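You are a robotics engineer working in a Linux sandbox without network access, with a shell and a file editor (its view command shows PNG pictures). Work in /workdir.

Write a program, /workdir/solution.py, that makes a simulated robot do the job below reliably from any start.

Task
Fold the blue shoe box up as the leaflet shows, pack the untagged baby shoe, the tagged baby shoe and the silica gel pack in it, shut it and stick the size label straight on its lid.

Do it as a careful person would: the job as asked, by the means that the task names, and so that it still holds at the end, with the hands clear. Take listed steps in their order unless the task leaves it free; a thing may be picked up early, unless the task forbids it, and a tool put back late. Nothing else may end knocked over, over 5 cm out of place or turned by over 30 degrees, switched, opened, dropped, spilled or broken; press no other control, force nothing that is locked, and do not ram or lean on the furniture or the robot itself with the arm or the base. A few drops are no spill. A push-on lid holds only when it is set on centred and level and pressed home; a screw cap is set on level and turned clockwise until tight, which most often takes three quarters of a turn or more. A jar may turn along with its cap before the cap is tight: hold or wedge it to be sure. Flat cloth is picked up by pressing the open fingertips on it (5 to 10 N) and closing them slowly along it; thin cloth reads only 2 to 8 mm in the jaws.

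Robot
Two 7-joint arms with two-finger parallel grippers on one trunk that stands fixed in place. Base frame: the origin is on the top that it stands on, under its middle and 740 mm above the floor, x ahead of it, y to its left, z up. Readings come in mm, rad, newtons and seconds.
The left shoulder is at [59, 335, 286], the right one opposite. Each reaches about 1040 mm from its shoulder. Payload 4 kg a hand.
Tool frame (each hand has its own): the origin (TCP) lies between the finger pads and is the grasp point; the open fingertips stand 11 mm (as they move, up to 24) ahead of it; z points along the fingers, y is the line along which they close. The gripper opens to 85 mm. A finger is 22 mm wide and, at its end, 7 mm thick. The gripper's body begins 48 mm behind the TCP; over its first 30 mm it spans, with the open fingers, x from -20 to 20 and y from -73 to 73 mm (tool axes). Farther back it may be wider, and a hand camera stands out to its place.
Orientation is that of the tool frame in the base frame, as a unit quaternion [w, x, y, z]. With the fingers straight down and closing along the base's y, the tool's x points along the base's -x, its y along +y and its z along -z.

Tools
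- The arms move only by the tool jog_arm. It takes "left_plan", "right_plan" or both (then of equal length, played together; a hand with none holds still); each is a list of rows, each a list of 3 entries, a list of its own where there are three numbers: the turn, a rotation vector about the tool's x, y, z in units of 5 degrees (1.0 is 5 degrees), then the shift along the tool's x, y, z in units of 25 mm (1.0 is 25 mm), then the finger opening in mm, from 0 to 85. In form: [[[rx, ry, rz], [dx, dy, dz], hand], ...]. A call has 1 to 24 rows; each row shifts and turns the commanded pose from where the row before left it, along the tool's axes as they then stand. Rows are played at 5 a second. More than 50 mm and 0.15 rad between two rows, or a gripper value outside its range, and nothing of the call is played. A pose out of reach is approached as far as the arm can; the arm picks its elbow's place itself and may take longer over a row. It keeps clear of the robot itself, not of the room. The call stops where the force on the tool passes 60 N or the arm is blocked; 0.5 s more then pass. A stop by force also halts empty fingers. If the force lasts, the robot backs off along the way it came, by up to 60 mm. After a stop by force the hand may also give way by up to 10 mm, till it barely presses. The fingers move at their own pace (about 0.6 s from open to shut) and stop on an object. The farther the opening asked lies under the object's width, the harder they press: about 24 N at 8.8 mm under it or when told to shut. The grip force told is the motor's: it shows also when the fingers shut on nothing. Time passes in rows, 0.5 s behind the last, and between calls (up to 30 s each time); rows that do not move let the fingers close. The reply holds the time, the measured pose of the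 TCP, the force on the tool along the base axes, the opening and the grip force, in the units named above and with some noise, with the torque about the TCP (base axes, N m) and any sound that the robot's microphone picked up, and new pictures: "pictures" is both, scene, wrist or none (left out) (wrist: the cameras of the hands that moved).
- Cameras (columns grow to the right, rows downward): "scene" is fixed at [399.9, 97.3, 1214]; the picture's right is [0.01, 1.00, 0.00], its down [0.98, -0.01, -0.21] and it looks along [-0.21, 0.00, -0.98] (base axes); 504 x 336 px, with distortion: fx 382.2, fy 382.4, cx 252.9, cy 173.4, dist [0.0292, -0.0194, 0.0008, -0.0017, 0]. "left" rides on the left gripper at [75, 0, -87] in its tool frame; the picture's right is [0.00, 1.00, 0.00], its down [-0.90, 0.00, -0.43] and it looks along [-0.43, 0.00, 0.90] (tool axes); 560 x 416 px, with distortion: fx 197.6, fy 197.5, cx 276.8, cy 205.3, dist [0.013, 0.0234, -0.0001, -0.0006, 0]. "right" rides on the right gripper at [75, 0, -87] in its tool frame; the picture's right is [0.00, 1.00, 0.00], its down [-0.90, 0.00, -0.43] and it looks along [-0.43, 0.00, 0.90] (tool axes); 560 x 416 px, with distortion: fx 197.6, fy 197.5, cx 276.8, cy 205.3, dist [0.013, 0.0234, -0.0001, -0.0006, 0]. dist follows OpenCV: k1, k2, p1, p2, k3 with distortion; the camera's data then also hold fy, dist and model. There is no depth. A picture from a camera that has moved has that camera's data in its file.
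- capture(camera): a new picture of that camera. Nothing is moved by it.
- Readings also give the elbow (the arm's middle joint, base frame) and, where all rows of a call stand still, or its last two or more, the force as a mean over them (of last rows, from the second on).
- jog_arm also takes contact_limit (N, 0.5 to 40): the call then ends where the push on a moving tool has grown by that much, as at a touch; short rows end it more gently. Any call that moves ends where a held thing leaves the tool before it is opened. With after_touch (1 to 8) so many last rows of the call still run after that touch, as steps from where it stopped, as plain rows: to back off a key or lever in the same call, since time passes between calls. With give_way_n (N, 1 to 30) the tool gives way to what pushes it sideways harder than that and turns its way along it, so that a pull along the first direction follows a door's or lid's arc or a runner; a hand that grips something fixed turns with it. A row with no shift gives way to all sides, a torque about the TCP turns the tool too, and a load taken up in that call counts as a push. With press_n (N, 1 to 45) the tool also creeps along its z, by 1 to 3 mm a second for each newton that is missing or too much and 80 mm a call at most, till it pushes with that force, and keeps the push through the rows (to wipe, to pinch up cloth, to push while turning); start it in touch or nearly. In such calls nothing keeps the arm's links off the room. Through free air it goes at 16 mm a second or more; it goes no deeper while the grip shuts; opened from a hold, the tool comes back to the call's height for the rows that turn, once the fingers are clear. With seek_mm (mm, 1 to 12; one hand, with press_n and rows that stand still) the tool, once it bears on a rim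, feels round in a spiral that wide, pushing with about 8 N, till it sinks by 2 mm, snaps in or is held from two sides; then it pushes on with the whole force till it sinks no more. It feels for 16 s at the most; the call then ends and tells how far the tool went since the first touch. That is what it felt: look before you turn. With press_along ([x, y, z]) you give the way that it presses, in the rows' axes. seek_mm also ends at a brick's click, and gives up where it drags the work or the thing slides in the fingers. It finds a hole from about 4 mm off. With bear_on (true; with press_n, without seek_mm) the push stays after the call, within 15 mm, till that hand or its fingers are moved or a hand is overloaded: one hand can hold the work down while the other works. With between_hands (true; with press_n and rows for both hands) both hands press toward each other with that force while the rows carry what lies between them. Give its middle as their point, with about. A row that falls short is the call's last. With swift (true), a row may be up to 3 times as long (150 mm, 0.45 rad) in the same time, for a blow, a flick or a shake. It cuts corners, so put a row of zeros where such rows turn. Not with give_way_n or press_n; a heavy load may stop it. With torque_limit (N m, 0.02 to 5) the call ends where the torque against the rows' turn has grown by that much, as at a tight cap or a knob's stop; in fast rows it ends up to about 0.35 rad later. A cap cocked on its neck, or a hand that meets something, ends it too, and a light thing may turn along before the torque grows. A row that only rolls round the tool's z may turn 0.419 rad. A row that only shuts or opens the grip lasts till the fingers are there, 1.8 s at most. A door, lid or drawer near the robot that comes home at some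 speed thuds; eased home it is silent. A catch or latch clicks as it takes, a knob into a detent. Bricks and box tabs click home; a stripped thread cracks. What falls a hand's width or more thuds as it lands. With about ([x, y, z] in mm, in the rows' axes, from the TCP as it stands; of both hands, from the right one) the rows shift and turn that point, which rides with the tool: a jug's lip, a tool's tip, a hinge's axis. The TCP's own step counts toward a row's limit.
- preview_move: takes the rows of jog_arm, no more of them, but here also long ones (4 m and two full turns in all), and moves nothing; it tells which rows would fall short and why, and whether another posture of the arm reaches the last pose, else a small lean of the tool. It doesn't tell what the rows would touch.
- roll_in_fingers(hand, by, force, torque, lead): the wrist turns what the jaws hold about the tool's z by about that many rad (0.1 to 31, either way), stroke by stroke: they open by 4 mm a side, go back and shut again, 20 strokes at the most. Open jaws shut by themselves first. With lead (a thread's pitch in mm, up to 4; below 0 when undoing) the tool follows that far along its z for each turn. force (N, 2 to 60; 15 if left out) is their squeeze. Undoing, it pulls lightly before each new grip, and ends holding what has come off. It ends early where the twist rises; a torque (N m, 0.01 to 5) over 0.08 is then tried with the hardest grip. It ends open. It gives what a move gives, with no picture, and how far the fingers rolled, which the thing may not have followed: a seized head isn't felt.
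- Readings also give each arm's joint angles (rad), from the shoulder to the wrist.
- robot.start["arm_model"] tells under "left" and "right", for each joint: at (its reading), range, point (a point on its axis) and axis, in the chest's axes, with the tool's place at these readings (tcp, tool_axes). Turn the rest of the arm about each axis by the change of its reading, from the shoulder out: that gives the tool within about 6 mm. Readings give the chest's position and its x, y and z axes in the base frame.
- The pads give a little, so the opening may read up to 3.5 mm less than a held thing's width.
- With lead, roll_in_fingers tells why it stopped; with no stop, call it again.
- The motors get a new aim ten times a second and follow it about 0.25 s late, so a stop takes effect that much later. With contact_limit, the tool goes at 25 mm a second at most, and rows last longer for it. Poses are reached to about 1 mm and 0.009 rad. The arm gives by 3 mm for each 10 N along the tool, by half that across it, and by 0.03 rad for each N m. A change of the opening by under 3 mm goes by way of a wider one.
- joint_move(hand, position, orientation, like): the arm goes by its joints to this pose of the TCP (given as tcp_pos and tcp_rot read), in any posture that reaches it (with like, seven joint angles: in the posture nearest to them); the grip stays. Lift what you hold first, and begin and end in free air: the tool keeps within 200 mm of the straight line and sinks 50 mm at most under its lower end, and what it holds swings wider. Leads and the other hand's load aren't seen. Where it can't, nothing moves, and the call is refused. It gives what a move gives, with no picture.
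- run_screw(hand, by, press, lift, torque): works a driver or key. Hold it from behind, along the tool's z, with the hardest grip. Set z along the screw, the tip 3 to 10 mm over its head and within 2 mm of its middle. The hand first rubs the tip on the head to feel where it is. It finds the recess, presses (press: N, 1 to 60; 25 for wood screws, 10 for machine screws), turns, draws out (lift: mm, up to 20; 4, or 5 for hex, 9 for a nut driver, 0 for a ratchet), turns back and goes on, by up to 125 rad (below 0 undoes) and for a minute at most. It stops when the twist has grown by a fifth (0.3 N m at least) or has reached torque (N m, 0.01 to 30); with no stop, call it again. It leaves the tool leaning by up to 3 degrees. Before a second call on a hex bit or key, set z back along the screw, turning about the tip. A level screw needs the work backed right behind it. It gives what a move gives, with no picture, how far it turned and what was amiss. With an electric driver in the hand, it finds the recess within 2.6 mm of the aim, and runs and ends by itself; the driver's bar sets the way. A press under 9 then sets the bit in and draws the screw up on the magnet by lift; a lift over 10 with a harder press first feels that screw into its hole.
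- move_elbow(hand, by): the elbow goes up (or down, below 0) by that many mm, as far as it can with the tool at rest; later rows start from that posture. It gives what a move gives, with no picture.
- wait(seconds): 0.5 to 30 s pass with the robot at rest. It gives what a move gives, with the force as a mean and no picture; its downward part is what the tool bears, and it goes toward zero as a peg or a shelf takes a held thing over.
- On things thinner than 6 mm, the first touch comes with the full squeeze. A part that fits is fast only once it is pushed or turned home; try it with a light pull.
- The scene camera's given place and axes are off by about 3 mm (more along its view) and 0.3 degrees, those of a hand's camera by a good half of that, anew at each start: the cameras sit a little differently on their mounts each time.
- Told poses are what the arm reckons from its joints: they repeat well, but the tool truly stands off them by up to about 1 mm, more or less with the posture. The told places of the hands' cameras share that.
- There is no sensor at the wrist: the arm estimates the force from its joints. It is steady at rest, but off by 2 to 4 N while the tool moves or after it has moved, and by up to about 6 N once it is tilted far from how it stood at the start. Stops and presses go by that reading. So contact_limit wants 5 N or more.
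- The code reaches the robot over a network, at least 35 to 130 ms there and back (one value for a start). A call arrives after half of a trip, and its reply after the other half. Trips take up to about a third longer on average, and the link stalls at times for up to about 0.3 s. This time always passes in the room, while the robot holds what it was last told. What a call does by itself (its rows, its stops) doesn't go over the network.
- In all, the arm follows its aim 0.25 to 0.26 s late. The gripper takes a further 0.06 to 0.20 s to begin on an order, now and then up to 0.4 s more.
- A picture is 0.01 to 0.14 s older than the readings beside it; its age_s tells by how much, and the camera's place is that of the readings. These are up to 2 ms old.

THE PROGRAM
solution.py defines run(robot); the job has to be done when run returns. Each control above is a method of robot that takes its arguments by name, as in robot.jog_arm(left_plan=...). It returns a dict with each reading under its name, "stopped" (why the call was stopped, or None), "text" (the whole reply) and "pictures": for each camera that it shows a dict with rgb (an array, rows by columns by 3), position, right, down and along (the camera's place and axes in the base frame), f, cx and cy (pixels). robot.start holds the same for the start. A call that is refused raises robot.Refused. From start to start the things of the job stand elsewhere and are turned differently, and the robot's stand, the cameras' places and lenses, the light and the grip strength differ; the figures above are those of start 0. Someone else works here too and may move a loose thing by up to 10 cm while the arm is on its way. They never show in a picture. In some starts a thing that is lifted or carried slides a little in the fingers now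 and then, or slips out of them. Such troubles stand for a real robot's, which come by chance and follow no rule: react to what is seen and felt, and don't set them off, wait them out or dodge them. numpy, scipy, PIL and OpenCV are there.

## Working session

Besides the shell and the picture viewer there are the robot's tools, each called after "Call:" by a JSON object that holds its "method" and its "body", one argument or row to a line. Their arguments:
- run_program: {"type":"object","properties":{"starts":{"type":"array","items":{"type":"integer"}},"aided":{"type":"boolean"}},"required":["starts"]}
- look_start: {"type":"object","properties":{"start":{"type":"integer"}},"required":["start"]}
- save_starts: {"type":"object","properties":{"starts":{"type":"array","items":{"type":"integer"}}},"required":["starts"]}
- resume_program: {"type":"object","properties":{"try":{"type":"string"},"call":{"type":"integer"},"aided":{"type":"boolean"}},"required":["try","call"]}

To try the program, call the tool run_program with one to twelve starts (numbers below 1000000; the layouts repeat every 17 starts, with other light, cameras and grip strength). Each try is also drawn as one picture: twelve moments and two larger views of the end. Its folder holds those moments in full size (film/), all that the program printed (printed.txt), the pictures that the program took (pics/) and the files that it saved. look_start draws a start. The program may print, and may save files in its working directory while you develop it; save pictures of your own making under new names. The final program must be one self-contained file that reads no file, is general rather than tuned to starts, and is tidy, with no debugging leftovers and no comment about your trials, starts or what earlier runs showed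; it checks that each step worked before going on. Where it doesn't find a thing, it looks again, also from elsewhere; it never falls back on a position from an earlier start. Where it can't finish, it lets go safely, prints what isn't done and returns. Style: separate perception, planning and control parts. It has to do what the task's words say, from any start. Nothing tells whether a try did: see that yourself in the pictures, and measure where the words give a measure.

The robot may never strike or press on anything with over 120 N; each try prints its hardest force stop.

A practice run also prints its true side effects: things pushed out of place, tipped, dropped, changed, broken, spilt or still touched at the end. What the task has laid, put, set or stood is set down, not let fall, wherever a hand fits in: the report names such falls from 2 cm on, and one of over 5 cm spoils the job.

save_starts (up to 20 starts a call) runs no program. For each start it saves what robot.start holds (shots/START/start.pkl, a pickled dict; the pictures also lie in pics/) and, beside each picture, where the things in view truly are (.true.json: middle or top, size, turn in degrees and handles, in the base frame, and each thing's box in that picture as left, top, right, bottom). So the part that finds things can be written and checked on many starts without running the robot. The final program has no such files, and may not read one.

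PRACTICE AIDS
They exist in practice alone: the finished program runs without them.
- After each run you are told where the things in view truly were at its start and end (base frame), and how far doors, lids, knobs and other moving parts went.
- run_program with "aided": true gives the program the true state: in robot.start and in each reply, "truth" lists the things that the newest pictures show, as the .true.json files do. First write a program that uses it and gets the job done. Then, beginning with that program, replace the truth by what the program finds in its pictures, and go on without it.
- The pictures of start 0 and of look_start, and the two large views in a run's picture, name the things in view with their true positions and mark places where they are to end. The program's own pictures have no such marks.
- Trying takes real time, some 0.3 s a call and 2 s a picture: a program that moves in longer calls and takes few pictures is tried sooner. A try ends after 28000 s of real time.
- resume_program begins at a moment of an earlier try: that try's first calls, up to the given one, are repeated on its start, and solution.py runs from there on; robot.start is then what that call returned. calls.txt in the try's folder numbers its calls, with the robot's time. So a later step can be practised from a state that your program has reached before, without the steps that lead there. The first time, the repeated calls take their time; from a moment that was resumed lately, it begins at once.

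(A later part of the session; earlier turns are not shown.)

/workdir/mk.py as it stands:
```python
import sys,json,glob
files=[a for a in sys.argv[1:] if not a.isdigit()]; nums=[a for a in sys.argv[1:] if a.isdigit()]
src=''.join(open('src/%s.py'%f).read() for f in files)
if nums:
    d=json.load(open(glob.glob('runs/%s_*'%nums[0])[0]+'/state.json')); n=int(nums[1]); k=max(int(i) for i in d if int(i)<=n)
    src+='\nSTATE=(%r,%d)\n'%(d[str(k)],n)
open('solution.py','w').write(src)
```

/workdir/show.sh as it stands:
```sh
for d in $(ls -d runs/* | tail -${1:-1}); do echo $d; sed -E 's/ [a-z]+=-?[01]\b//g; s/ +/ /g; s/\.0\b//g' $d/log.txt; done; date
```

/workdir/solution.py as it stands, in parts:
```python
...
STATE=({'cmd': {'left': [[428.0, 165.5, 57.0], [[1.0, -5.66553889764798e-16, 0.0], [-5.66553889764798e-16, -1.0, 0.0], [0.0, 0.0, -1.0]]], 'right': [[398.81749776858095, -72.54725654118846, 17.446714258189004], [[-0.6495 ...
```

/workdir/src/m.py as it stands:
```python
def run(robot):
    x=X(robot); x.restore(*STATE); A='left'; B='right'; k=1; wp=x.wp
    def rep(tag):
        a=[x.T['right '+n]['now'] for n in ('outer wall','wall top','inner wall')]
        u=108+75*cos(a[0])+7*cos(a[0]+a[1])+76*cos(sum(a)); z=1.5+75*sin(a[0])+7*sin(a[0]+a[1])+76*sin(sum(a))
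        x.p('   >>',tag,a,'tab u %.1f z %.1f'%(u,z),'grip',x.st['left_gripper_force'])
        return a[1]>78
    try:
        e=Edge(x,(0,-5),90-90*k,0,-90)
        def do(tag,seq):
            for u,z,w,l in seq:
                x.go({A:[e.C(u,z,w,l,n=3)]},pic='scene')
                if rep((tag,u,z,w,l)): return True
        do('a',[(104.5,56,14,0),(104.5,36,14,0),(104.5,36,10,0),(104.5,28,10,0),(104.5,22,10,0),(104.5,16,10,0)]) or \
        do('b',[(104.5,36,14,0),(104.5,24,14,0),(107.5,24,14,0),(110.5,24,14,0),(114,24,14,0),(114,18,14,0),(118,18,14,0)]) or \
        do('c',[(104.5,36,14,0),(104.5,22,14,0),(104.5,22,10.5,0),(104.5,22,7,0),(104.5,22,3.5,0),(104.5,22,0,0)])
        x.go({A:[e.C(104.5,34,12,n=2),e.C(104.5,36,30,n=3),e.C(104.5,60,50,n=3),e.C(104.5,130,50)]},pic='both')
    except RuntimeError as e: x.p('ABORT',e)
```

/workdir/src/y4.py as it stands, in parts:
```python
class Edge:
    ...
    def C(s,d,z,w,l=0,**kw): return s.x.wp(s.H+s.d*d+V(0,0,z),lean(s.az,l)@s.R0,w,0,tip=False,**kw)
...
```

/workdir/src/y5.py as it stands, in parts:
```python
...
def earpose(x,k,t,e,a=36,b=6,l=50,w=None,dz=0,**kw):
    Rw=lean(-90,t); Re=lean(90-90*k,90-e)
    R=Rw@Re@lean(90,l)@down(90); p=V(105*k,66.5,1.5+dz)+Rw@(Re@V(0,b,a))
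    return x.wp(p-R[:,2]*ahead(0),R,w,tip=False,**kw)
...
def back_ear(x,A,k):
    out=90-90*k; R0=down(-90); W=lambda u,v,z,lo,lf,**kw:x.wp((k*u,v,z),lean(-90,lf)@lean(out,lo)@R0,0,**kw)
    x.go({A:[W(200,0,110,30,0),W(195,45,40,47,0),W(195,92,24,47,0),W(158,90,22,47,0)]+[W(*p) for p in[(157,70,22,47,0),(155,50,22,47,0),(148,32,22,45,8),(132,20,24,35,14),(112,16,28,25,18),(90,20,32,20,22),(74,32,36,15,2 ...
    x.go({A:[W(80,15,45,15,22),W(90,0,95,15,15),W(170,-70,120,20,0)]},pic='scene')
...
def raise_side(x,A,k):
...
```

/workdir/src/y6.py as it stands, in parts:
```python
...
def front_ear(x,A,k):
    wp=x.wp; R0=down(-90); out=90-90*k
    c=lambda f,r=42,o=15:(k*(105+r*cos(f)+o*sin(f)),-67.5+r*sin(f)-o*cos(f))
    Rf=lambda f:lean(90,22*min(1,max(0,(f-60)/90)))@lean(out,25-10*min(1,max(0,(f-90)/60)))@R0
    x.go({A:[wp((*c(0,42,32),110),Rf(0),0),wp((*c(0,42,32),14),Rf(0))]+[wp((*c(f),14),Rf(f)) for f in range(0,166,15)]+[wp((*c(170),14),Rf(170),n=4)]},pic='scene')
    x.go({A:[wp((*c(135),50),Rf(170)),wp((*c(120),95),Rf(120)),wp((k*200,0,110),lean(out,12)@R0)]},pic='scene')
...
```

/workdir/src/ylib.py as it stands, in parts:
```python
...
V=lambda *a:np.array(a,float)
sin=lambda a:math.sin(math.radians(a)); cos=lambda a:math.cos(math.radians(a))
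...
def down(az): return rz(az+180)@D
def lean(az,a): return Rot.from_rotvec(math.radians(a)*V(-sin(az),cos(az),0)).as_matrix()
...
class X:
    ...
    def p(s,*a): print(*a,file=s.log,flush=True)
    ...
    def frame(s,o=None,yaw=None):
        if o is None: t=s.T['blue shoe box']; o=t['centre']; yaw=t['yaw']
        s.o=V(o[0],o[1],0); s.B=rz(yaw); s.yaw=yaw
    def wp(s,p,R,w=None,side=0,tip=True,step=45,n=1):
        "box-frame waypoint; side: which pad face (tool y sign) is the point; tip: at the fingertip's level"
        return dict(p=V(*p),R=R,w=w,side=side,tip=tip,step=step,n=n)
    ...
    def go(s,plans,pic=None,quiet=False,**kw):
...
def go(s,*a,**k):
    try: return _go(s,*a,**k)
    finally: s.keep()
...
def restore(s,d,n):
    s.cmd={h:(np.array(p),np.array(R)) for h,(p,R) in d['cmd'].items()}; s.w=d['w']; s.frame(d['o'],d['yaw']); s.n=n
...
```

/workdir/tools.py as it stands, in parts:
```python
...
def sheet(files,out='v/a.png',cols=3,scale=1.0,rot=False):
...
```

```bash
cd /workdir; sh show.sh | grep -v ANG
```

```text
runs/035_start16
41 t117 l err [-1.6 -0.9 1.1] F [-1.4 -0.1 4. ] w 14.8
 >> ('a', 104.5, 56, 14, 0) [90.3, 50.5, 121.4] tab u 91.9 z 5.6 grip 2.8
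42 t118 l err [-1.2 -0.4 0.8] F [-1.1 -0.7 3.8] w 14.4
 >> ('a', 104.5, 36, 14, 0) [90.3, 52.1, 122.3] tab u 95 z 5.1 grip 1.7
43 t119 l err [ 0.5 -0.3 -0.5] F [1.5 1.2 2.6] w 11.2
 >> ('a', 104.5, 36, 10, 0) [90.4, 56.5, 121.4] tab u 99.4 z 4.4 grip 6.1
 ! 44 ['stopped in row 3 (left hand): the held thing left the tool; the commanded pose is now the measured one']
45 t121 l err [ 0.5 -0.1 5.1] F [ 0.7 4.4 12.2] w 10.4
 >> ('a', 104.5, 28, 10, 0) [90.3, 58.9, 119.9] tab u 100.4 z 4.1 grip 3
46 t122 l err [ 0.5 -0.3 10.3] F [ 2. 6.3 24.7] w 10
 >> ('a', 104.5, 22, 10, 0) [90.2, 62.9, 116.2] tab u 100.6 z 3.7 grip 3.1
47 t124 l err [ 0.4 -0.4 15.4] F [ 3.3 8. 36.1] w 10.4
 >> ('a', 104.5, 16, 10, 0) [90.1, 69.7, 109.4] tab u 100.2 z 2.9 grip 4.5
48 t126 l err [ 0.7 -0.7 0. ] F [-1.4 1.1 -1.3] w 14.4
 >> ('b', 104.5, 36, 14, 0) [90, 62.3, 114.2] tab u 97.2 z 3.9 grip 0.4
49 t127 l err [ 0. -0.8 7.5] F [ 0.3 3.3 17.2] w 14.4
 >> ('b', 104.5, 24, 14, 0) [89.7, 69.7, 106.8] tab u 96.8 z 3.1 grip 0.3
50 t128 l err [-2.8 -0.9 7.5] F [-3.7 2.9 15.4] w 14.4
 >> ('b', 107.5, 24, 14, 0) [89.7, 69.7, 106.8] tab u 96.8 z 3.1 grip 1.5
51 t129 l err [-5.1 -1.1 7.8] F [-9.1 2.8 14.7] w 14.8
 >> ('b', 110.5, 24, 14, 0) [89.7, 69.7, 106.8] tab u 96.8 z 3.1 grip 1.9
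52 t130 l err [-6.3 -1.5 7.5] F [-13.9 2.8 16.1] w 14.8
 >> ('b', 114, 24, 14, 0) [89.7, 69.7, 106.8] tab u 96.8 z 3.1 grip 2.7
53 t131 l err [-6.2 -1.7 13.3] F [-10.4 7.4 27.2] w 14.8
 >> ('b', 114, 18, 14, 0) [89.7, 69.8, 106.8] tab u 96.9 z 3.1 grip 1.9
54 t133 l err [-9.8 -1.8 13.3] F [-17.4 6.3 26.7] w 14.8
 >> ('b', 118, 18, 14, 0) [89.7, 69.8, 106.8] tab u 96.9 z 3.1 grip 3.2
55 t134 l err [0.9 0.1 0.4] F [-1.6 1.1 -0.3] w 14.4
 >> ('c', 104.5, 36, 14, 0) [89.9, 63.7, 112.6] tab u 96.8 z 3.8 grip 0.3
56 t135 l err [ 0.3 -0.3 9.6] F [-0.7 5.3 21.6] w 14.4
 >> ('c', 104.5, 22, 14, 0) [89.8, 69.8, 106.4] tab u 96.4 z 3.1 grip 0.4
57 t136 l err [ 0.4 -0.4 9.5] F [-0. 4.6 20.7] w 13.6
 >> ('c', 104.5, 22, 10.5, 0) [89.9, 69.5, 107.2] tab u 97.1 z 3.1 grip 10
58 t137 l err [ 1.5 -0.5 9.6] F [-0.8 4. 21.6] w 10.8
 >> ('c', 104.5, 22, 7, 0) [89.9, 69.3, 109.5] tab u 99.9 z 3 grip 14.7
59 t139 l err [ 2.1 -0.9 9.5] F [ 0.8 5.4 22.7] w 9.2
 >> ('c', 104.5, 22, 3.5, 0) [90, 69.4, 110.6] tab u 101.4 z 3 grip 31.9
60 t140 l err [ 2.1 -0.9 9.5] F [ 1.1 5.3 22.7] w 9.2
 >> ('c', 104.5, 22, 0, 0) [90, 69.4, 110.7] tab u 101.6 z 3 grip 32.3
61 t143 l err [1.3 0. 0.3] F [-1. 0.8 0.4] w 50.4
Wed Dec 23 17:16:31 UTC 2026
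```

```bash
cd /workdir; python - <<'E'
s=open('src/m.py').read()
i=s.index("        do('a'"); j=s.index("        x.go({A:[e.C(104.5,34,12")
s=s[:i]+"""        for w in (8.7,7.7,6.5):
            if do('a',[(104.5,40,14,0),(104.5,33,14,0),(104.5,33,w,0),(104.5,22,w,0),(104.5,14,w,0),(104.5,9,w,0),(104.5,30,w,0)]): break
"""+s[j:]
s=s.replace("x.go({A:[e.C(104.5,34,12,n=2),e.C(104.5,36,30,n=3),e.C(104.5,60,50,n=3),e.C(104.5,130,50)]},pic='both')","""x.go({A:[e.C(104.5,34,12,n=2),e.C(104.5,36,30,n=3),e.C(104.5,60,50,n=3),e.C(104.5,130,50)]},pic='both')
        x.go({A:[wp((100,0,170),down(0),85),wp((0,-15,110),lean(0,-0)@down(180),85)]},pic='both')""")
open('src/m.py','w').write(s)
E
python mk.py ylib y4 y5 m 024 40
```

```text
(no output)
```

Call:
{"method": "resume_program", "body": {
  "try": "024_start16",
  "call": 40,
  "aided": true
}}

```text
start 16: the program ran to its end; ended at 135 s after 11 calls; force stops 0; side effects: shoebox left back ear is still touched; shoebox left side is still touched; picture: runs/036_start16/film.png
truly, at the start (base frame, mm): blue shoe box middle [276.0, 90.0, 2.0], turned 88.0 degrees; untagged baby shoe middle [356.0, -306.0, 31.0], turned -113.0 degrees; blue shoe box inside top [272.0, 90.0, 3.0], turned 88.0 degrees; tagged baby shoe middle [11.0, -168.0, 31.0], turned 103.0 degrees; silica gel pack middle [157.0, -242.0, 13.0], turned 171.0 degrees; size label middle [327.0, 458.0, 75.0], turned 124.0 degrees; shoe strap middle [363.0, -309.0, 46.0], turned to -0.0 degrees (shut 0.0, open 110.0); blue shoe box front wall middle [380.0, 87.0, 2.0], turned to 0.0 degrees (shut 90.0, open 0.0); blue shoe box right front ear middle [382.0, 222.0, 2.0], turned to -0.0 degrees (shut 90.0, open 0.0); blue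 shoe box left front ear middle [375.0, -48.0, 2.0], turned to -0.0 degrees (shut 90.0, open 0.0); blue shoe box right outer wall middle [280.0, 236.0, 2.0], turned to -0.0 degrees (shut 90.0, open 0.0); blue shoe box left inner wall middle [270.0, -137.0, 2.0], turned to 0.0 degrees (shut 90.0, open 0.0); blue shoe box right wall top middle [281.0, 277.0, 2.0], turned to 0.0 degrees (shut 90.0, open 0.0); blue shoe box left wall top middle [271.0, -97.0, 2.0], turned to 0.0 degrees (shut 90.0, open 0.0); blue shoe box right inner wall middle [282.0, 317.0, 2.0], turned to 0.0 degrees (shut 90.0, open 0.0); blue shoe box left outer wall middle [272.0, -56.0, 2.0], turned to -0.0 degrees (shut 90.0, open 0.0)
truly, at the end (base frame, mm): blue shoe box middle [425.0, 62.0, 2.0], turned 90.0 degrees; untagged baby shoe middle [356.0, -306.0, 31.0], turned -113.0 degrees; blue shoe box inside top [421.0, 62.0, 3.0], turned 90.0 degrees; tagged baby shoe middle [11.0, -168.0, 31.0], turned 103.0 degrees; silica gel pack middle [157.0, -242.0, 13.0], turned 171.0 degrees; size label middle [327.0, 458.0, 75.0], turned 124.0 degrees; blue shoe box left back ear middle [380.0, -60.0, 40.0], turned to 55.6 degrees (shut 90.0, open 0.0); blue shoe box left outer wall middle [424.0, -84.0, 2.0], turned to -0.0 degrees (shut 90.0, open 0.0); blue shoe box left wall top middle [424.0, -125.0, 2.0], turned to 0.8 degrees (shut 90.0, open 0.0); blue shoe box lid middle [349.0, 62.0, 142.0], turned to -0.0 degrees (shut 90.0, open 0.0); blue shoe box left inner wall middle [424.0, -165.0, 2.0], turned to 0.3 degrees (shut 90.0, open 0.0); blue shoe box front wall middle [495.0, 62.0, 38.0], turned to 84.0 degrees (shut 90.0, open 0.0); blue shoe box left front ear middle [501.0,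 -73.0, 37.0], turned to -12.7 degrees (shut 90.0, open 0.0); blue shoe box back wall middle [356.0, 62.0, 40.0], turned to 86.1 degrees (shut 90.0, open 0.0); blue shoe box right wall top middle [425.0, 167.0, 77.0], turned to 79.2 degrees (shut 90.0, open 0.0); blue shoe box left lid wing middle [349.0, -63.0, 142.0], turned to 0.1 degrees (shut 90.0, open 0.0)
truly, parts that move: shoe strap turns from 0 (shut) to 110 (open) degrees: -0 at the start, -0 to -0 on the way, -0 at the end; blue shoe box front wall turns from 90 (shut) to 0 (open) degrees: 0 at the start, 0 to 84 on the way, 84 at the end; blue shoe box right front ear turns from 90 (shut) to 0 (open) degrees: -0 at the start, -0 to 90 on the way, 89.6 at the end; blue shoe box left front ear turns from 90 (shut) to 0 (open) degrees: -0 at the start, -12.7 to -0 on the way, -12.7 at the end; blue shoe box right outer wall turns from 90 (shut) to 0 (open) degrees: -0 at the start, -0 to 90.4 on the way, 89.7 at the end; blue shoe box left inner wall turns from 90 (shut) to 0 (open) degrees: 0 at the start, 0 to 0.3 on the way, 0.3 at the end; blue shoe box right wall top turns from 90 (shut) to 0 (open) degrees: 0 at the start, 0 to 80 on the way, 79.2 at the end; blue shoe box left wall top turns from 90 (shut) to 0 (open) degrees: 0 at the start, 0 to 0.8 on the way, 0.8 at the end
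```

```bash
cd /workdir; sh show.sh | grep -v ANG
```

```text
runs/036_start16
41 t115 l err [-1.8 -2.6 3.8] F [-2.3 0.1 10.1] w 15.2
 >> ('a', 104.5, 40, 14, 0) [90.3, 49.7, 123.5] tab u 93.6 z 5.5 grip 6.7
 ! 42 ['stopped in row 3 (left hand): the held thing left the tool; the commanded pose is now the measured one']
43 t118 l err [-0.7 -0.6 2.3] F [-1.8 1.3 3.5] w 14.4
 >> ('a', 104.5, 33, 14, 0) [90.3, 53.3, 121.7] tab u 95.7 z 4.9 grip 2.4
44 t119 l err [ 0.8 -0.5 1.7] F [ 0.7 -0.2 1.9] w 10.4
 >> ('a', 104.5, 33, 8.7, 0) [90.4, 57.3, 121.2] tab u 100.1 z 4.3 grip 6
45 t120 l err [ 0.7 -0.6 10.7] F [ 4.1 3.8 22.1] w 10
 >> ('a', 104.5, 22, 8.7, 0) [90.3, 59, 119.9] tab u 100.5 z 4.1 grip 5.9
46 t121 l err [ 0.9 -0.9 17.9] F [ 5.2 7.4 37.9] w 10
 >> ('a', 104.5, 14, 8.7, 0) [90.1, 65.5, 113.9] tab u 100.8 z 3.4 grip 4.9
47 t122 l err [ 0.4 -1.3 21.7] F [ 5.8 9.2 48.5] w 10.4
 >> ('a', 104.5, 9, 8.7, 0) [90.1, 76.3, 103.1] tab u 100.4 z 2.1 grip 6
 ! 48 ['heard: click, click']
48 t124 l err [ 0.7 -1.2 1.1] F [ 1.7 -2.6 2.2] w 10
 >> ('a', 104.5, 30, 8.7, 0) [89.8, 80, 99.9] tab u 101 z 1.7 grip 4.3
49 t126 l err [ 0.4 -0.3 1.2] F [-0.6 -0. 0. ] w 50.4
51 t135 l err [-0.7 -0.2 1.4] F [0.3 0.9 1.4] w 85.2
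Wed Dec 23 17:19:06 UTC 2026
```

```bash
cd /workdir; cat > src/y7.py <<'E'
def latch(x,A,k):
    e=Edge(x,(0,-5),90-90*k,0,-90); heard=0
    for w in (8.7,8.0,9.2,7.5):
        for z,ww in ((33,14),(33,w),(20,w),(9,w),(30,w)):
            x.go({A:[e.C(104.5,z,ww,n=3)]},pic='scene' if z==9 else None); heard+=x.st['text'].count('click')
        if heard: return
    raise RuntimeError('no click')
def roll(x,A,k):
    e=Edge(x,(0,-5),90-90*k,0,-90)
    I=lambda u,z,l,w,**kw:x.wp((k*u,-5,z),lean(e.az,l)@e.R0,w,-e.side,**kw)
    x.go({A:[I(235,95,15,0),I(175,95,15,0,step=20),I(135,105,15,0,step=15),I(105,110,12,0,step=15)]})
    x.go({A:[I(84,104,8,0,step=12),I(70,92,0,0,step=12),I(66,82,-8,0,n=3)]},pic='scene')
    x.go({A:[I(66,82,-8,w) for w in range(6,73,6)]+[I(66,80,0,72),I(66,78,8,72)]},pic='scene')
    x.go({A:[I(*p) for p in[(66,72,8,66),(66,66,8,60),(67,60,6,54),(69,54,4,48),(72,48,2,42),(76,43,0,36)]]},pic='scene')
    x.go({A:[I(*p) for p in[(80,39,0,30),(85,36,0,25),(90,34,0,20),(95,33,0,15)]]},pic='scene')
E
cat > src/m.py <<'E'
def run(robot):
    x=X(robot); x.restore(*STATE); A='left'; B='right'; wp=x.wp
    try:
        e=Edge(x,(0,-5),0,0,-90)
        x.go({A:[e.C(104.5,40,14,n=2),e.C(104.5,55,14,n=2),e.C(104.5,55,0,n=3),e.C(104.5,50,0,n=2)]})
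        at=lambda *a,**kw:earpose(x,-1,*a,**kw)
        x.go({B:[at(88,55,dz=0,step=4),at(88,55,w=20,n=3),at(88,55,w=20,a=80,b=-40),wp((-220,0,110),lean(180,30)@down(-90),0)]},pic='scene')
        back_ear(x,B,-1); front_ear(x,B,-1); raise_side(x,B,-1); roll(x,B,-1); latch(x,B,-1)
        e=Edge(x,(0,-5),180,0,-90)
        x.go({B:[e.C(104.5,34,30,n=3),e.C(104.5,150,30),wp((-200,-60,200),down(-90),85)]},pic='both')
        x.go({B:[wp((-380,-100,130),down(-90),85)]},pic='both')
    except RuntimeError as e: x.p('ABORT',e)
E
python mk.py ylib y4 y5 y7 m 036 48
```

```text
(no output)
```

Call:
{"method": "resume_program", "body": {
  "try": "036_start16",
  "call": 48,
  "aided": true
}}

```text
start 16: the program ran to its end; ended at 144 s after 8 calls; force stops 1, the hardest at 65 N; side effects: shoebox left front ear is still touched; shoebox lid is still touched; shoebox right dust is still touched; shoebox right side is still touched; shoebox right inner is still touched; picture: runs/037_start16/film.png
truly, at the start (base frame, mm): blue shoe box middle [276.0, 90.0, 2.0], turned 88.0 degrees; untagged baby shoe middle [356.0, -306.0, 31.0], turned -113.0 degrees; blue shoe box inside top [272.0, 90.0, 3.0], turned 88.0 degrees; tagged baby shoe middle [11.0, -168.0, 31.0], turned 103.0 degrees; silica gel pack middle [157.0, -242.0, 13.0], turned 171.0 degrees; size label middle [327.0, 458.0, 75.0], turned 124.0 degrees; shoe strap middle [363.0, -309.0, 46.0], turned to -0.0 degrees (shut 0.0, open 110.0); blue shoe box front wall middle [380.0, 87.0, 2.0], turned to 0.0 degrees (shut 90.0, open 0.0); blue shoe box right front ear middle [382.0, 222.0, 2.0], turned to -0.0 degrees (shut 90.0, open 0.0); blue shoe box left front ear middle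 [375.0, -48.0, 2.0], turned to -0.0 degrees (shut 90.0, open 0.0); blue shoe box right outer wall middle [280.0, 236.0, 2.0], turned to -0.0 degrees (shut 90.0, open 0.0); blue shoe box left inner wall middle [270.0, -137.0, 2.0], turned to 0.0 degrees (shut 90.0, open 0.0); blue shoe box right wall top middle [281.0, 277.0, 2.0], turned to 0.0 degrees (shut 90.0, open 0.0); blue shoe box left wall top middle [271.0, -97.0, 2.0], turned to 0.0 degrees (shut 90.0, open 0.0); blue shoe box right inner wall middle [282.0, 317.0, 2.0], turned to 0.0 degrees (shut 90.0, open 0.0); blue shoe box left outer wall middle [272.0, -56.0, 2.0], turned to -0.0 degrees (shut 90.0, open 0.0)
truly, at the end (base frame, mm): blue shoe box middle [424.0, 56.0, 13.0], turned 91.0 degrees; untagged baby shoe middle [356.0, -306.0, 31.0], turned -113.0 degrees; blue shoe box inside top [421.0, 56.0, 15.0], turned 91.0 degrees; tagged baby shoe middle [11.0, -168.0, 31.0], turned 103.0 degrees; silica gel pack middle [157.0, -242.0, 13.0], turned 171.0 degrees; size label middle [327.0, 458.0, 75.0], turned 124.0 degrees; blue shoe box right inner wall middle [437.0, 158.0, 50.0], turned to 101.8 degrees (shut 90.0, open 0.0); blue shoe box right outer wall middle [437.0, 164.0, 48.0], turned to 89.8 degrees (shut 90.0, open 0.0); blue shoe box right wall top middle [451.0, 161.0, 83.0], turned to 78.5 degrees (shut 90.0, open 0.0); blue shoe box right back ear middle [400.0, 160.0, 66.0], turned to 89.8 degrees (shut 90.0, open 0.0); blue shoe box right front ear middle [469.0, 162.0, 33.0], turned to 89.6 degrees (shut 90.0, open 0.0); blue shoe box left front ear middle [503.0, -77.0, 19.0], turned to -1.3 degrees (shut 90.0, open 0.0); blue shoe box left outer wall middle [428.0, -90.0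, 11.0], turned to 0.4 degrees (shut 90.0, open 0.0); blue shoe box left wall top middle [429.0, -131.0, 11.0], turned to 0.0 degrees (shut 90.0, open 0.0); blue shoe box back wall middle [374.0, 54.0, 75.0], turned to 83.6 degrees (shut 90.0, open 0.0); blue shoe box left back ear middle [405.0, -50.0, 64.0], turned to 90.4 degrees (shut 90.0, open 0.0)
truly, parts that move: shoe strap turns from 0 (shut) to 110 (open) degrees: -0 at the start, -0 to -0 on the way, -0 at the end; blue shoe box front wall turns from 90 (shut) to 0 (open) degrees: 0 at the start, 0 to 84.1 on the way, 84.1 at the end; blue shoe box right front ear turns from 90 (shut) to 0 (open) degrees: -0 at the start, -0 to 90 on the way, 89.6 at the end; blue shoe box left front ear turns from 90 (shut) to 0 (open) degrees: -0 at the start, -12.7 to -0 on the way, -1.3 at the end; blue shoe box right outer wall turns from 90 (shut) to 0 (open) degrees: -0 at the start, -0 to 90.4 on the way, 89.8 at the end; blue shoe box left inner wall turns from 90 (shut) to 0 (open) degrees: 0 at the start, 0 to 0.3 on the way, 0.3 at the end; blue shoe box right wall top turns from 90 (shut) to 0 (open) degrees: 0 at the start, 0 to 80 on the way, 78.5 at the end; blue shoe box left wall top turns from 90 (shut) to 0 (open) degrees: 0 at the start, 0 to 0.8 on the way, 0 at the end
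```

```bash
cd /workdir; sh show.sh
```

```text
runs/037_start16
49 t127 l err [ 0.9 -0.2 5.1] F [ 4.6 3. 11.6] w 9.6
 ! 51 ['stopped in row 1 (right hand): the held thing left the tool; the commanded pose is now the measured one']
52 t135 r err [ 0.3 -0.2 0.4] F [ 0.1 0.4 -1.1] w 0
 ANG 52 bw=89 fw=84 rbe=90 rfe=90 riw=102 row=90 rwt=79 box [425, 57, 4] 90 5
53 t140 r err [-0.1 -0.4 -0. ] F [ 1.7 -1.5 1.6] w 0
 ANG 53 bw=87 fw~=79 lbe=172 rbe=90 rfe=90 riw=102 row=90 rwt=79 box [424, 56, 4] 89 5
54 t142 r err [-0.3 0.4 -0.2] F [1.1 0.7 1.3] w 0
 ANG 54 bw=87 fw=84 lfe=-12 rbe=90 rfe=90 riw=102 row=90 rwt=78 box [425, 57, 4] 90 5
 ! 55 ['stops so far: 1, the hardest at 65 N', 'stopped in row 8 (right hand): the force on the tool passed its limit at 65 N (the readings are from after the stop); the commanded pose is now the measured one']
 ANG 56 bw=84 fw~=68 lbe=90 rbe=90 rfe=90 riw=102 row=90 rwt=78 box [424, 56, 13] 91 23
ABORT stop
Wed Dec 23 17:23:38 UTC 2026
```

View /workdir/v/top1.png

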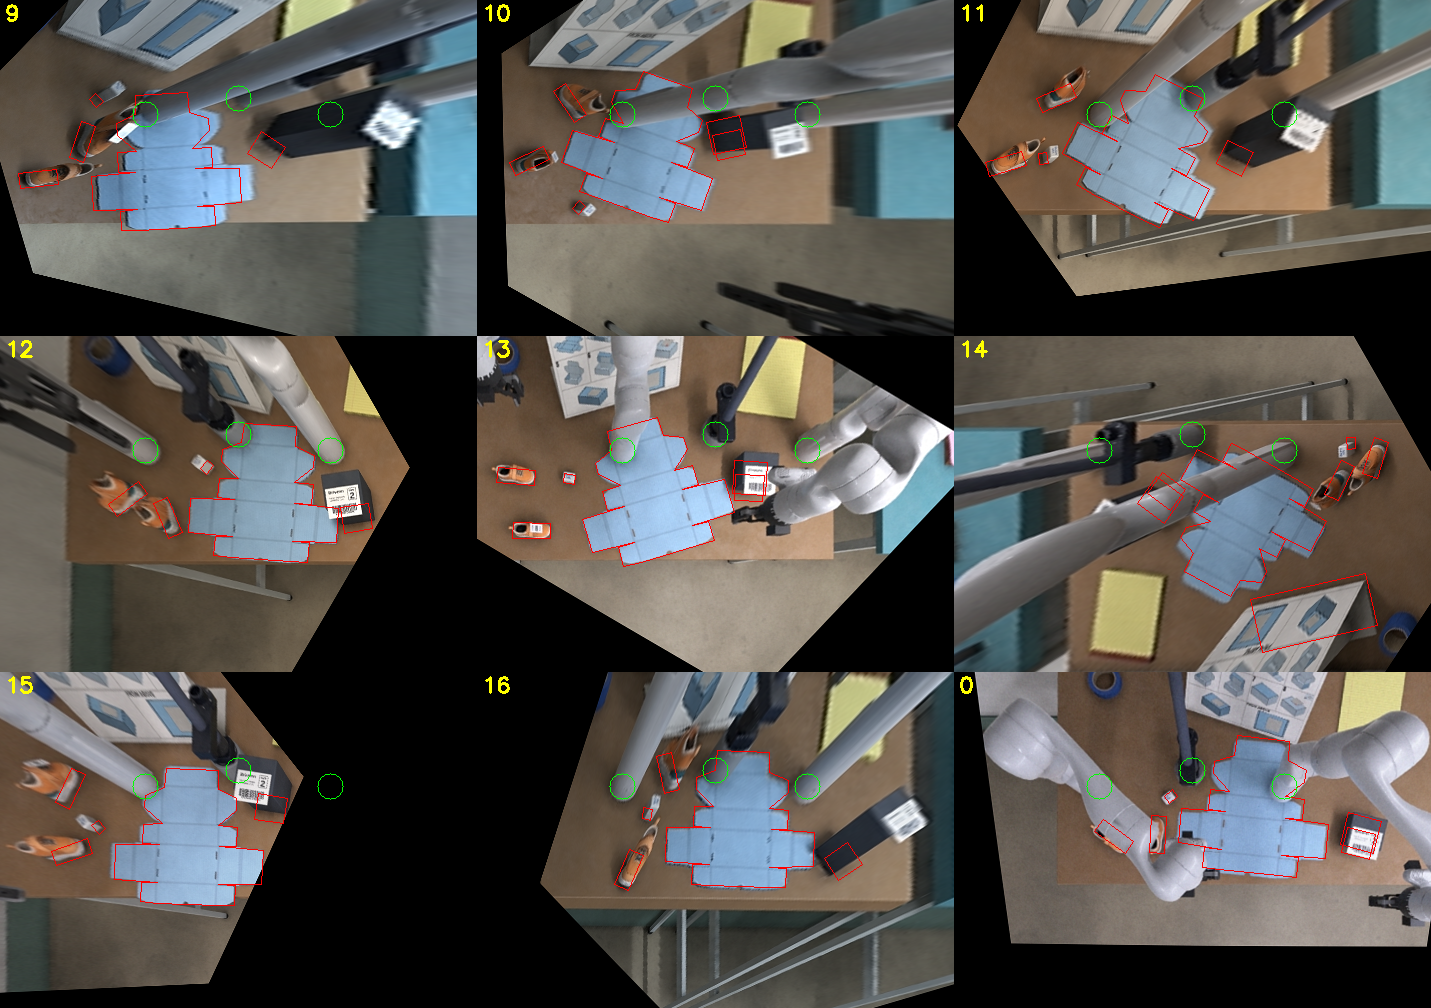

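```bash
cd /workdir; cat top.py; cat lay.py | head -40
```

```text
import json,sys,numpy as np,cv2
from tools import *
def things(s):
    T={}
    for c in ['scene','left','right']:
        for t in json.load(open(f'shots/{s}/pics/000_{c}.true.json'))['things']: T[t['name']]=t
    return T
BL=np.array([(105,-141),(168,-139),(168,-69),(108,-67),(264,-61),(264,61),(108,67),(168,69),(168,139),(100,142),(164,200),(164,243),(97,271),(93,341)],float)
BL=np.vstack([BL,BL[::-1]*[-1,1]])
def top(s,sc=0.28):
    xr=(-850,850); yr=(-850,350)   # horizontal: y, vertical: -x
    im=None
    for cn in ['left','right','scene']:
        c=load(f'shots/{s}/pics/000_{cn}.png')
        r=rectify(c,(0,0,0),(0,1,0),(-1,0,0),xr,yr,sc)
        if cn!='scene': continue
        im=r
    im=im.copy()
    P=lambda p:(int((p[1]-xr[0])*sc),int((yr[1]+p[0])*sc))
    for n,t in things(s).items():
        if 'moves' in t or 'inside' in n: continue
        c=np.array(t.get('centre',t.get('top'))[:2]); a=np.radians(t['yaw']); R=np.array([[np.cos(a),-np.sin(a)],[np.sin(a),np.cos(a)]])
        q=BL if n=='blue shoe box' else np.array([(1,1),(1,-1),(-1,-1),(-1,1)])*np.array(t['size'][:2])/2
        cv2.polylines(im,[np.array([P(c+R@k) for k in q])],True,(255,0,0),1)
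    for p in [(60,330),(60,-330),(0,0)]: cv2.circle(im,P(p),int(48*sc),(0,255,0),1)
    cv2.putText(im,str(s),(5,20),0,0.7,(255,255,0),2)
    return im
if __name__=='__main__':
    for k,ss in enumerate([range(0,9),range(9,18)]):
        ims=[top(s%17) for s in ss]
        save('top%d'%k,np.vstack([np.hstack(ims[i:i+3]) for i in range(0,9,3)]))
import json,pickle,numpy as np
for s in range(17):
    T={}
    for c in ['scene','left','right']:
        for t in json.load(open(f'shots/{s}/pics/000_{c}.true.json'))['things']: T[t['name']]=t
    d=pickle.load(open(f'shots/{s}/start.pkl','rb'))
    print('==',s,'L',d['left_tcp_pos'],d['left_tcp_rot'],'R',d['right_tcp_pos'],d['right_tcp_rot'],'chest',d['chest position'], 'bases',d['arm_model']['left']['point'][0],d['arm_model']['right']['point'][0])
    for n,t in T.items():
        if 'moves' not in t: print('   ',n,t.get('centre',t.get('top')),t['size'],t['yaw'])
```

```bash
cd /workdir; cat > src/m.py <<'E'
def run(robot):
    x=X(robot); wp=x.wp; x.frame((0,0),0)
    def view(h,c,az,el,d,roll=0):
        "camera looks at c from azimuth az, elevation el"
        a=-V(cos(az)*cos(el),sin(az)*cos(el),sin(el)); 
        R=lean(az,90-el+25.5)@down(az+180) if roll else lean(az,90-el-25.5)@down(az)
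        cam=V(*c)-a*d
        return wp(cam-R@V(75,0,-87),R,85,tip=False)
    try:
        S=(356,-306,30); L=(327,458,75)
        x.go({'right':[view('right',S,0,90,190)],'left':[view('left',L,34,90,170)]},pic='wrist')
        x.go({'right':[view('right',S,-23,50,200)],'left':[view('left',L,34,45,200)]},pic='wrist')
        x.go({'right':[view('right',S,67,50,200)],'left':[view('left',L,-56,35,220)]},pic='wrist')
        x.go({'right':[view('right',(11,-168,30),0,45,260)],'left':[view('left',(276,190,3),0,80,130)]},pic='wrist')
    except RuntimeError as e: x.p('ABORT',e)
    print(robot.start['arm_model'])
E
python mk.py ylib m
```

```text
(no output)
```

Call:
{"method": "run_program", "body": {
  "starts": [16],
  "aided": true
}}

```text
start 16: the program ran to its end; ended at 8 s after 2 calls; force stops 0; side effects: none; picture: runs/038_start16/film.png
truly, at the start (base frame, mm): blue shoe box middle [276.0, 90.0, 2.0], turned 88.0 degrees; untagged baby shoe middle [356.0, -306.0, 31.0], turned -113.0 degrees; blue shoe box inside top [272.0, 90.0, 3.0], turned 88.0 degrees; tagged baby shoe middle [11.0, -168.0, 31.0], turned 103.0 degrees; silica gel pack middle [157.0, -242.0, 13.0], turned 171.0 degrees; size label middle [327.0, 458.0, 75.0], turned 124.0 degrees; shoe strap middle [363.0, -309.0, 46.0], turned to -0.0 degrees (shut 0.0, open 110.0); blue shoe box front wall middle [380.0, 87.0, 2.0], turned to 0.0 degrees (shut 90.0, open 0.0); blue shoe box right front ear middle [382.0, 222.0, 2.0], turned to -0.0 degrees (shut 90.0, open 0.0); blue shoe box left front ear middle [375.0, -48.0, 2.0], turned to -0.0 degrees (shut 90.0, open 0.0); blue shoe box right outer wall middle [280.0, 236.0, 2.0], turned to -0.0 degrees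 (shut 90.0, open 0.0); blue shoe box left inner wall middle [270.0, -137.0, 2.0], turned to 0.0 degrees (shut 90.0, open 0.0); blue shoe box right wall top middle [281.0, 277.0, 2.0], turned to 0.0 degrees (shut 90.0, open 0.0); blue shoe box left wall top middle [271.0, -97.0, 2.0], turned to 0.0 degrees (shut 90.0, open 0.0); blue shoe box right inner wall middle [282.0, 317.0, 2.0], turned to 0.0 degrees (shut 90.0, open 0.0); blue shoe box left outer wall middle [272.0, -56.0, 2.0], turned to -0.0 degrees (shut 90.0, open 0.0)
truly, at the end (base frame, mm): blue shoe box middle [276.0, 90.0, 2.0], turned 88.0 degrees; untagged baby shoe middle [356.0, -306.0, 31.0], turned -113.0 degrees; blue shoe box inside top [272.0, 90.0, 3.0], turned 88.0 degrees; tagged baby shoe middle [11.0, -168.0, 31.0], turned 103.0 degrees; silica gel pack middle [157.0, -242.0, 13.0], turned 171.0 degrees; size label middle [327.0, 458.0, 75.0], turned 124.0 degrees; shoe strap middle [363.0, -309.0, 46.0], turned to -0.0 degrees (shut 0.0, open 110.0); label feeder middle [296.0, 437.0, 38.0], turned 124.0 degrees; blue shoe box right inner wall middle [282.0, 317.0, 2.0], turned to 0.0 degrees (shut 90.0, open 0.0); blue shoe box right wall top middle [281.0, 277.0, 2.0], turned to 0.0 degrees (shut 90.0, open 0.0); blue shoe box left inner wall middle [270.0, -137.0, 2.0], turned to 0.0 degrees (shut 90.0, open 0.0); blue shoe box right outer wall middle [280.0, 236.0, 2.0], turned to -0.0 degrees (shut 90.0, open 0.0); blue shoe box right front ear middle [382.0, 222.0, 2.0], turned to -0.0 degrees (shut 90.0, open 0.0); blue shoe box left wall top middle [271.0, -97.0, 2.0], turned to 0.0 degrees (shut 90.0, open 0.0); blue shoe box left front ear middle [375.0, -48.0, 2.0],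 turned to -0.0 degrees (shut 90.0, open 0.0); blue shoe box right back ear middle [177.0, 228.0, 2.0], turned to 0.0 degrees (shut 90.0, open 0.0)
truly, parts that move: shoe strap turns from 0 (shut) to 110 (open) degrees: -0 at the start, -0 to -0 on the way, -0 at the end; blue shoe box front wall turns from 90 (shut) to 0 (open) degrees: 0 at the start, 0 to 0 on the way, 0 at the end; blue shoe box right front ear turns from 90 (shut) to 0 (open) degrees: -0 at the start, -0 to -0 on the way, -0 at the end; blue shoe box left front ear turns from 90 (shut) to 0 (open) degrees: -0 at the start, -0 to -0 on the way, -0 at the end; blue shoe box right outer wall turns from 90 (shut) to 0 (open) degrees: -0 at the start, -0 to -0 on the way, -0 at the end; blue shoe box left inner wall turns from 90 (shut) to 0 (open) degrees: 0 at the start, 0 to 0 on the way, 0 at the end; blue shoe box right wall top turns from 90 (shut) to 0 (open) degrees: 0 at the start, 0 to 0 on the way, 0 at the end; blue shoe box left wall top turns from 90 (shut) to 0 (open) degrees: 0 at the start, 0 to 0 on the way, 0 at the end
{'left': {'at': [-0.08796, 0.34366, -0.7381, 1.53048, 0.23335, 1.35385, 2.47034], 'range': [[-3.05433, 3.05433], [-2.19911, 2.19911], [-3.05433, 3.05433], [0.03491, 2.53073], [-3.05433, 3.05433], [-2.04204, 2.04204], [-3.05433, 3.05433]], 'point': [[60.0, 330.0, -128.3], [59.5, 335.4, 0.0], [129.6, 347.9, 198.1], [196.5, 349.1, 397.7], [352.6, 217.5, 355.1], [433.6, 153.0, 332.7], [434.0, 152.3, 165.3]], 'axis': [[0.0, 0.0, -1.0], [-0.0878, 0.9961, 0.0], [0.3355, 0.0296, 0.9416], [0.5661, 0.7926, -0.2266], [0.7659, -0.6074, -0.2111], [0.6213, 0.7836, -0.0007], [0.0029, -0.0031, -1.0]], 'slides': [False, False, False, False, False, False, False], 'tcp': [434.4, 151.9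, 23.2], 'tool_axes': [[-1.0, -0.0009, -0.0028], [-0.0009, 1.0, -0.0031], [0.0029, -0.0031, -1.0]]}, 'right': {'at': [-0.3159, 0.55903, -0.96796, 1.46363, 0.46338, 1.36031, 2.46475], 'range': [[-3.05433, 3.05433], [-2.19911, 2.19911], [-3.05433, 3.05433], [0.03491, 2.53073], [-3.05433, 3.05433], [-2.04204, 2.04204], [-3.05433, 3.05433]], 'point': [[60.0, -330.0, -128.3], [58.3, -335.1, 0.0], [162.4, -375.8, 178.4], [265.3, -405.7, 359.5], [421.2, -273.2, 318.9], [501.9, -208.2, 296.8], [501.9, -208.0, 129.4]], 'axis': [[0.0, 0.0, 1.0], [0.3106, 0.9505, 0.0], [-0.5041, 0.1647, -0.8478], [-0.4877, 0.7559, 0.4368], [-0.7626, -0.6124, 0.2083], [-0.6262, 0.7796, -0.0003], [-0.0007, -0.0001, 1.0]], 'slides': [False, False, False, False, False, False, False], 'tcp': [501.9, -208.0, -12.7], 'tool_axes': [[-1.0, 0.0002, -0.0007], [0.0002, 1.0, 0.0001], [0.0007, 0.0001, -1.0]]}}
```

```bash
cd /workdir; sh show.sh; cat runs/038*/printed.txt | cut -c1-1500; python - <<'E'
from tools import *
import glob
f=sorted(glob.glob('runs/038_*/pics/*.png')); f=[a for a in f if '000' not in a and 'scene' not in a]; print(f)
sheet([a for a in f if 'right' in a]+[a for a in f if 'left' in a],cols=4,scale=0.85)
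E
```

```text
runs/038_start16
 ! 1 ['right hand out of reach, approached as far as the arm can: row 20 (row 20: joint 4 at its end (1 is at the shoulder); short by 4 mm and 0.052 rad)']
 ANG 2 bw~=0 fw~=0 box [276, 90, 2] 88 0
ABORT stop
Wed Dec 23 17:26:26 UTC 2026
{'left': {'at': [-0.08796, 0.34366, -0.7381, 1.53048, 0.23335, 1.35385, 2.47034], 'range': [[-3.05433, 3.05433], [-2.19911, 2.19911], [-3.05433, 3.05433], [0.03491, 2.53073], [-3.05433, 3.05433], [-2.04204, 2.04204], [-3.05433, 3.05433]], 'point': [[60.0, 330.0, -128.3], [59.5, 335.4, 0.0], [129.6, 347.9, 198.1], [196.5, 349.1, 397.7], [352.6, 217.5, 355.1], [433.6, 153.0, 332.7], [434.0, 152.3, 165.3]], 'axis': [[0.0, 0.0, -1.0], [-0.0878, 0.9961, 0.0], [0.3355, 0.0296, 0.9416], [0.5661, 0.7926, -0.2266], [0.7659, -0.6074, -0.2111], [0.6213, 0.7836, -0.0007], [0.0029, -0.0031, -1.0]], 'slides': [False, False, False, False, False, False, False], 'tcp': [434.4, 151.9, 23.2], 'tool_axes': [[-1.0, -0.0009, -0.0028], [-0.0009, 1.0, -0.0031], [0.0029, -0.0031, -1.0]]}, 'right': {'at': [-0.3159, 0.55903, -0.96796, 1.46363, 0.46338, 1.36031, 2.46475], 'range': [[-3.05433, 3.05433], [-2.19911, 2.19911], [-3.05433, 3.05433], [0.03491, 2.53073], [-3.05433, 3.05433], [-2.04204, 2.04204], [-3.05433, 3.05433]], 'point': [[60.0, -330.0, -128.3], [58.3, -335.1, 0.0], [162.4, -375.8, 178.4], [265.3, -405.7, 359.5], [421.2, -273.2, 318.9], [501.9, -208.2, 296.8], [501.9, -208.0, 129.4]], 'axis': [[0.0, 0.0, 1.0], [0.3106, 0.9505, 0.0], [-0.5041, 0.1647, -0.8478], [-0.4877, 0.7559, 0.4368], [-0.7626, -0.6124, 0.2083], [-0.6262, 0.7796, -0.0003], [-0.0007, -0.0001, 1.0]], 'slides': [False, False, False, False, False, False, False], 'tcp': [501.9, -208.0, -12.7], 'tool_axes': [[-1.0, 0.0002, -0.
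[]Traceback (most recent call last):
  File "<stdin>", line 4, in <module>
  File "/workdir/tools.py", line 36, in sheet
    cv2.imwrite(out,np.vstack([np.hstack(ims[i:i+cols]) for i in range(0,len(ims),cols)]))
                    ~~~~~~~~~^^^^^^^^^^^^^^^^^^^^^^^^^^^^^^^^^^^^^^^^^^^^^^^^^^^^^^^^^^^^
    return _nx.concatenate(arrs, 0, dtype=dtype, casting=casting)
           ~~~~~~~~~~~~~~~^^^^^^^^^^^^^^^^^^^^^^^^^^^^^^^^^^^^^^^
ValueError: need at least one array to concatenate
```

View /workdir/v/a.png

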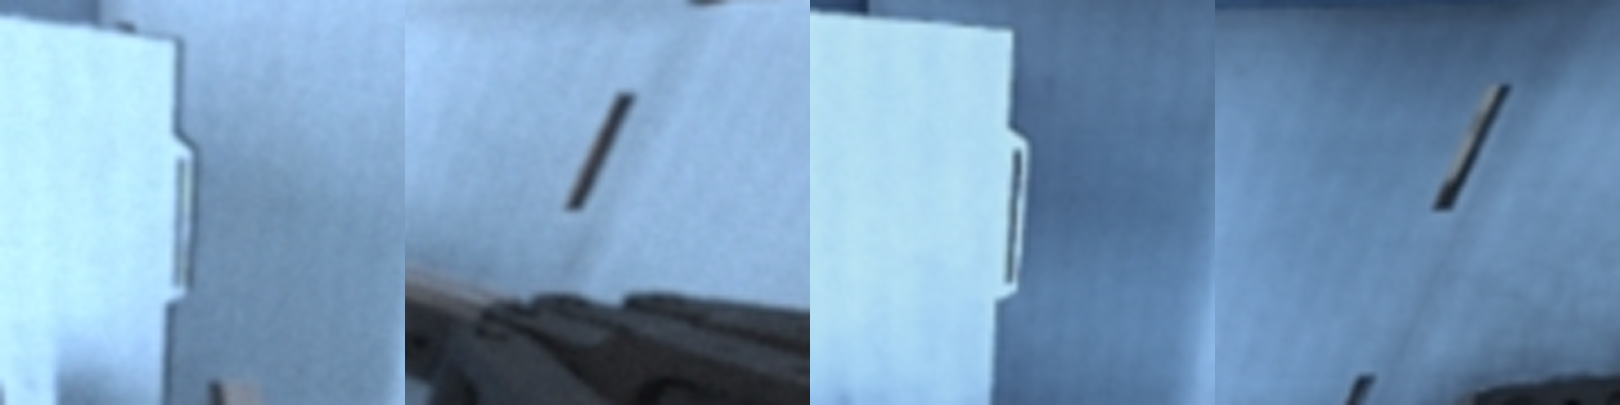

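```bash
cd /workdir; python - <<'E'
s=open('src/m.py').read()
i=s.index("    try:"); 
s=s[:i]+"""    S=(356,-306,30); L=(327,458,75)
    for a,b in [((S,0,72,190),(L,34,72,170)),((S,-23,45,200),(L,34,40,200)),((S,67,45,200),(L,-56,30,220)),(((11,-168,30),0,35,260),((276,190,3),0,65,140))]:
        try: x.go({'right':[view('right',*a)],'left':[view('left',*b)]},pic='wrist')
        except RuntimeError as e: x.p('ABORT',e)
    x.p([t for t in x.T.values() if 'feeder' in t['name']])
"""
open('src/m.py','w').write(s)
E
python mk.py ylib m
```

```text
(no output)
```

Call:
{"method": "run_program", "body": {
  "starts": [16],
  "aided": true
}}

```text
start 16: the program ran to its end; ended at 14 s after 5 calls; force stops 0; side effects: none; picture: runs/039_start16/film.png
truly, at the start (base frame, mm): blue shoe box middle [276.0, 90.0, 2.0], turned 88.0 degrees; untagged baby shoe middle [356.0, -306.0, 31.0], turned -113.0 degrees; blue shoe box inside top [272.0, 90.0, 3.0], turned 88.0 degrees; tagged baby shoe middle [11.0, -168.0, 31.0], turned 103.0 degrees; silica gel pack middle [157.0, -242.0, 13.0], turned 171.0 degrees; size label middle [327.0, 458.0, 75.0], turned 124.0 degrees; shoe strap middle [363.0, -309.0, 46.0], turned to -0.0 degrees (shut 0.0, open 110.0); blue shoe box front wall middle [380.0, 87.0, 2.0], turned to 0.0 degrees (shut 90.0, open 0.0); blue shoe box right front ear middle [382.0, 222.0, 2.0], turned to -0.0 degrees (shut 90.0, open 0.0); blue shoe box left front ear middle [375.0, -48.0, 2.0], turned to -0.0 degrees (shut 90.0, open 0.0); blue shoe box right outer wall middle [280.0, 236.0, 2.0], turned to -0.0 degrees (shut 90.0, open 0.0); blue shoe box left inner wall middle [270.0, -137.0, 2.0], turned to 0.0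 degrees (shut 90.0, open 0.0); blue shoe box right wall top middle [281.0, 277.0, 2.0], turned to 0.0 degrees (shut 90.0, open 0.0); blue shoe box left wall top middle [271.0, -97.0, 2.0], turned to 0.0 degrees (shut 90.0, open 0.0); blue shoe box right inner wall middle [282.0, 317.0, 2.0], turned to 0.0 degrees (shut 90.0, open 0.0); blue shoe box left outer wall middle [272.0, -56.0, 2.0], turned to -0.0 degrees (shut 90.0, open 0.0)
truly, at the end (base frame, mm): blue shoe box middle [276.0, 90.0, 2.0], turned 88.0 degrees; untagged baby shoe middle [356.0, -306.0, 31.0], turned -113.0 degrees; blue shoe box inside top [272.0, 90.0, 3.0], turned 88.0 degrees; tagged baby shoe middle [11.0, -168.0, 31.0], turned 103.0 degrees; silica gel pack middle [157.0, -242.0, 13.0], turned 171.0 degrees; size label middle [327.0, 458.0, 75.0], turned 124.0 degrees; blue shoe box right outer wall middle [280.0, 236.0, 2.0], turned to -0.0 degrees (shut 90.0, open 0.0); blue shoe box right wall top middle [281.0, 277.0, 2.0], turned to 0.0 degrees (shut 90.0, open 0.0); blue shoe box right back ear middle [177.0, 228.0, 2.0], turned to 0.0 degrees (shut 90.0, open 0.0); blue shoe box right front ear middle [382.0, 222.0, 2.0], turned to -0.0 degrees (shut 90.0, open 0.0); blue shoe box right inner wall middle [282.0, 317.0, 2.0], turned to 0.0 degrees (shut 90.0, open 0.0); blue shoe box back wall middle [172.0, 93.0, 2.0], turned to -0.0 degrees (shut 90.0, open 0.0); shoe strap middle [4.0, -170.0, 46.0], turned to -0.0 degrees (shut 0.0, open 110.0); baby shoe tag middle [-15.0, -175.0, 52.0], turned to 0.0 degrees (shut -10.0, open 30.0); blue shoe box front wall middle [380.0, 87.0, 2.0], turned to 0.0 degrees (shut 90.0, open 0.0); blue shoe box left back ear middle [170.0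, -42.0, 2.0], turned to 0.0 degrees (shut 90.0, open 0.0)
truly, parts that move: shoe strap turns from 0 (shut) to 110 (open) degrees: -0 at the start, -0 to -0 on the way, -0 at the end; blue shoe box front wall turns from 90 (shut) to 0 (open) degrees: 0 at the start, 0 to 0 on the way, 0 at the end; blue shoe box right front ear turns from 90 (shut) to 0 (open) degrees: -0 at the start, -0 to -0 on the way, -0 at the end; blue shoe box left front ear turns from 90 (shut) to 0 (open) degrees: -0 at the start, -0 to -0 on the way, -0 at the end; blue shoe box right outer wall turns from 90 (shut) to 0 (open) degrees: -0 at the start, -0 to -0 on the way, -0 at the end; blue shoe box left inner wall turns from 90 (shut) to 0 (open) degrees: 0 at the start, 0 to 0 on the way, 0 at the end; blue shoe box right wall top turns from 90 (shut) to 0 (open) degrees: 0 at the start, 0 to 0 on the way, 0 at the end; blue shoe box left wall top turns from 90 (shut) to 0 (open) degrees: 0 at the start, 0 to 0 on the way, 0 at the end
```

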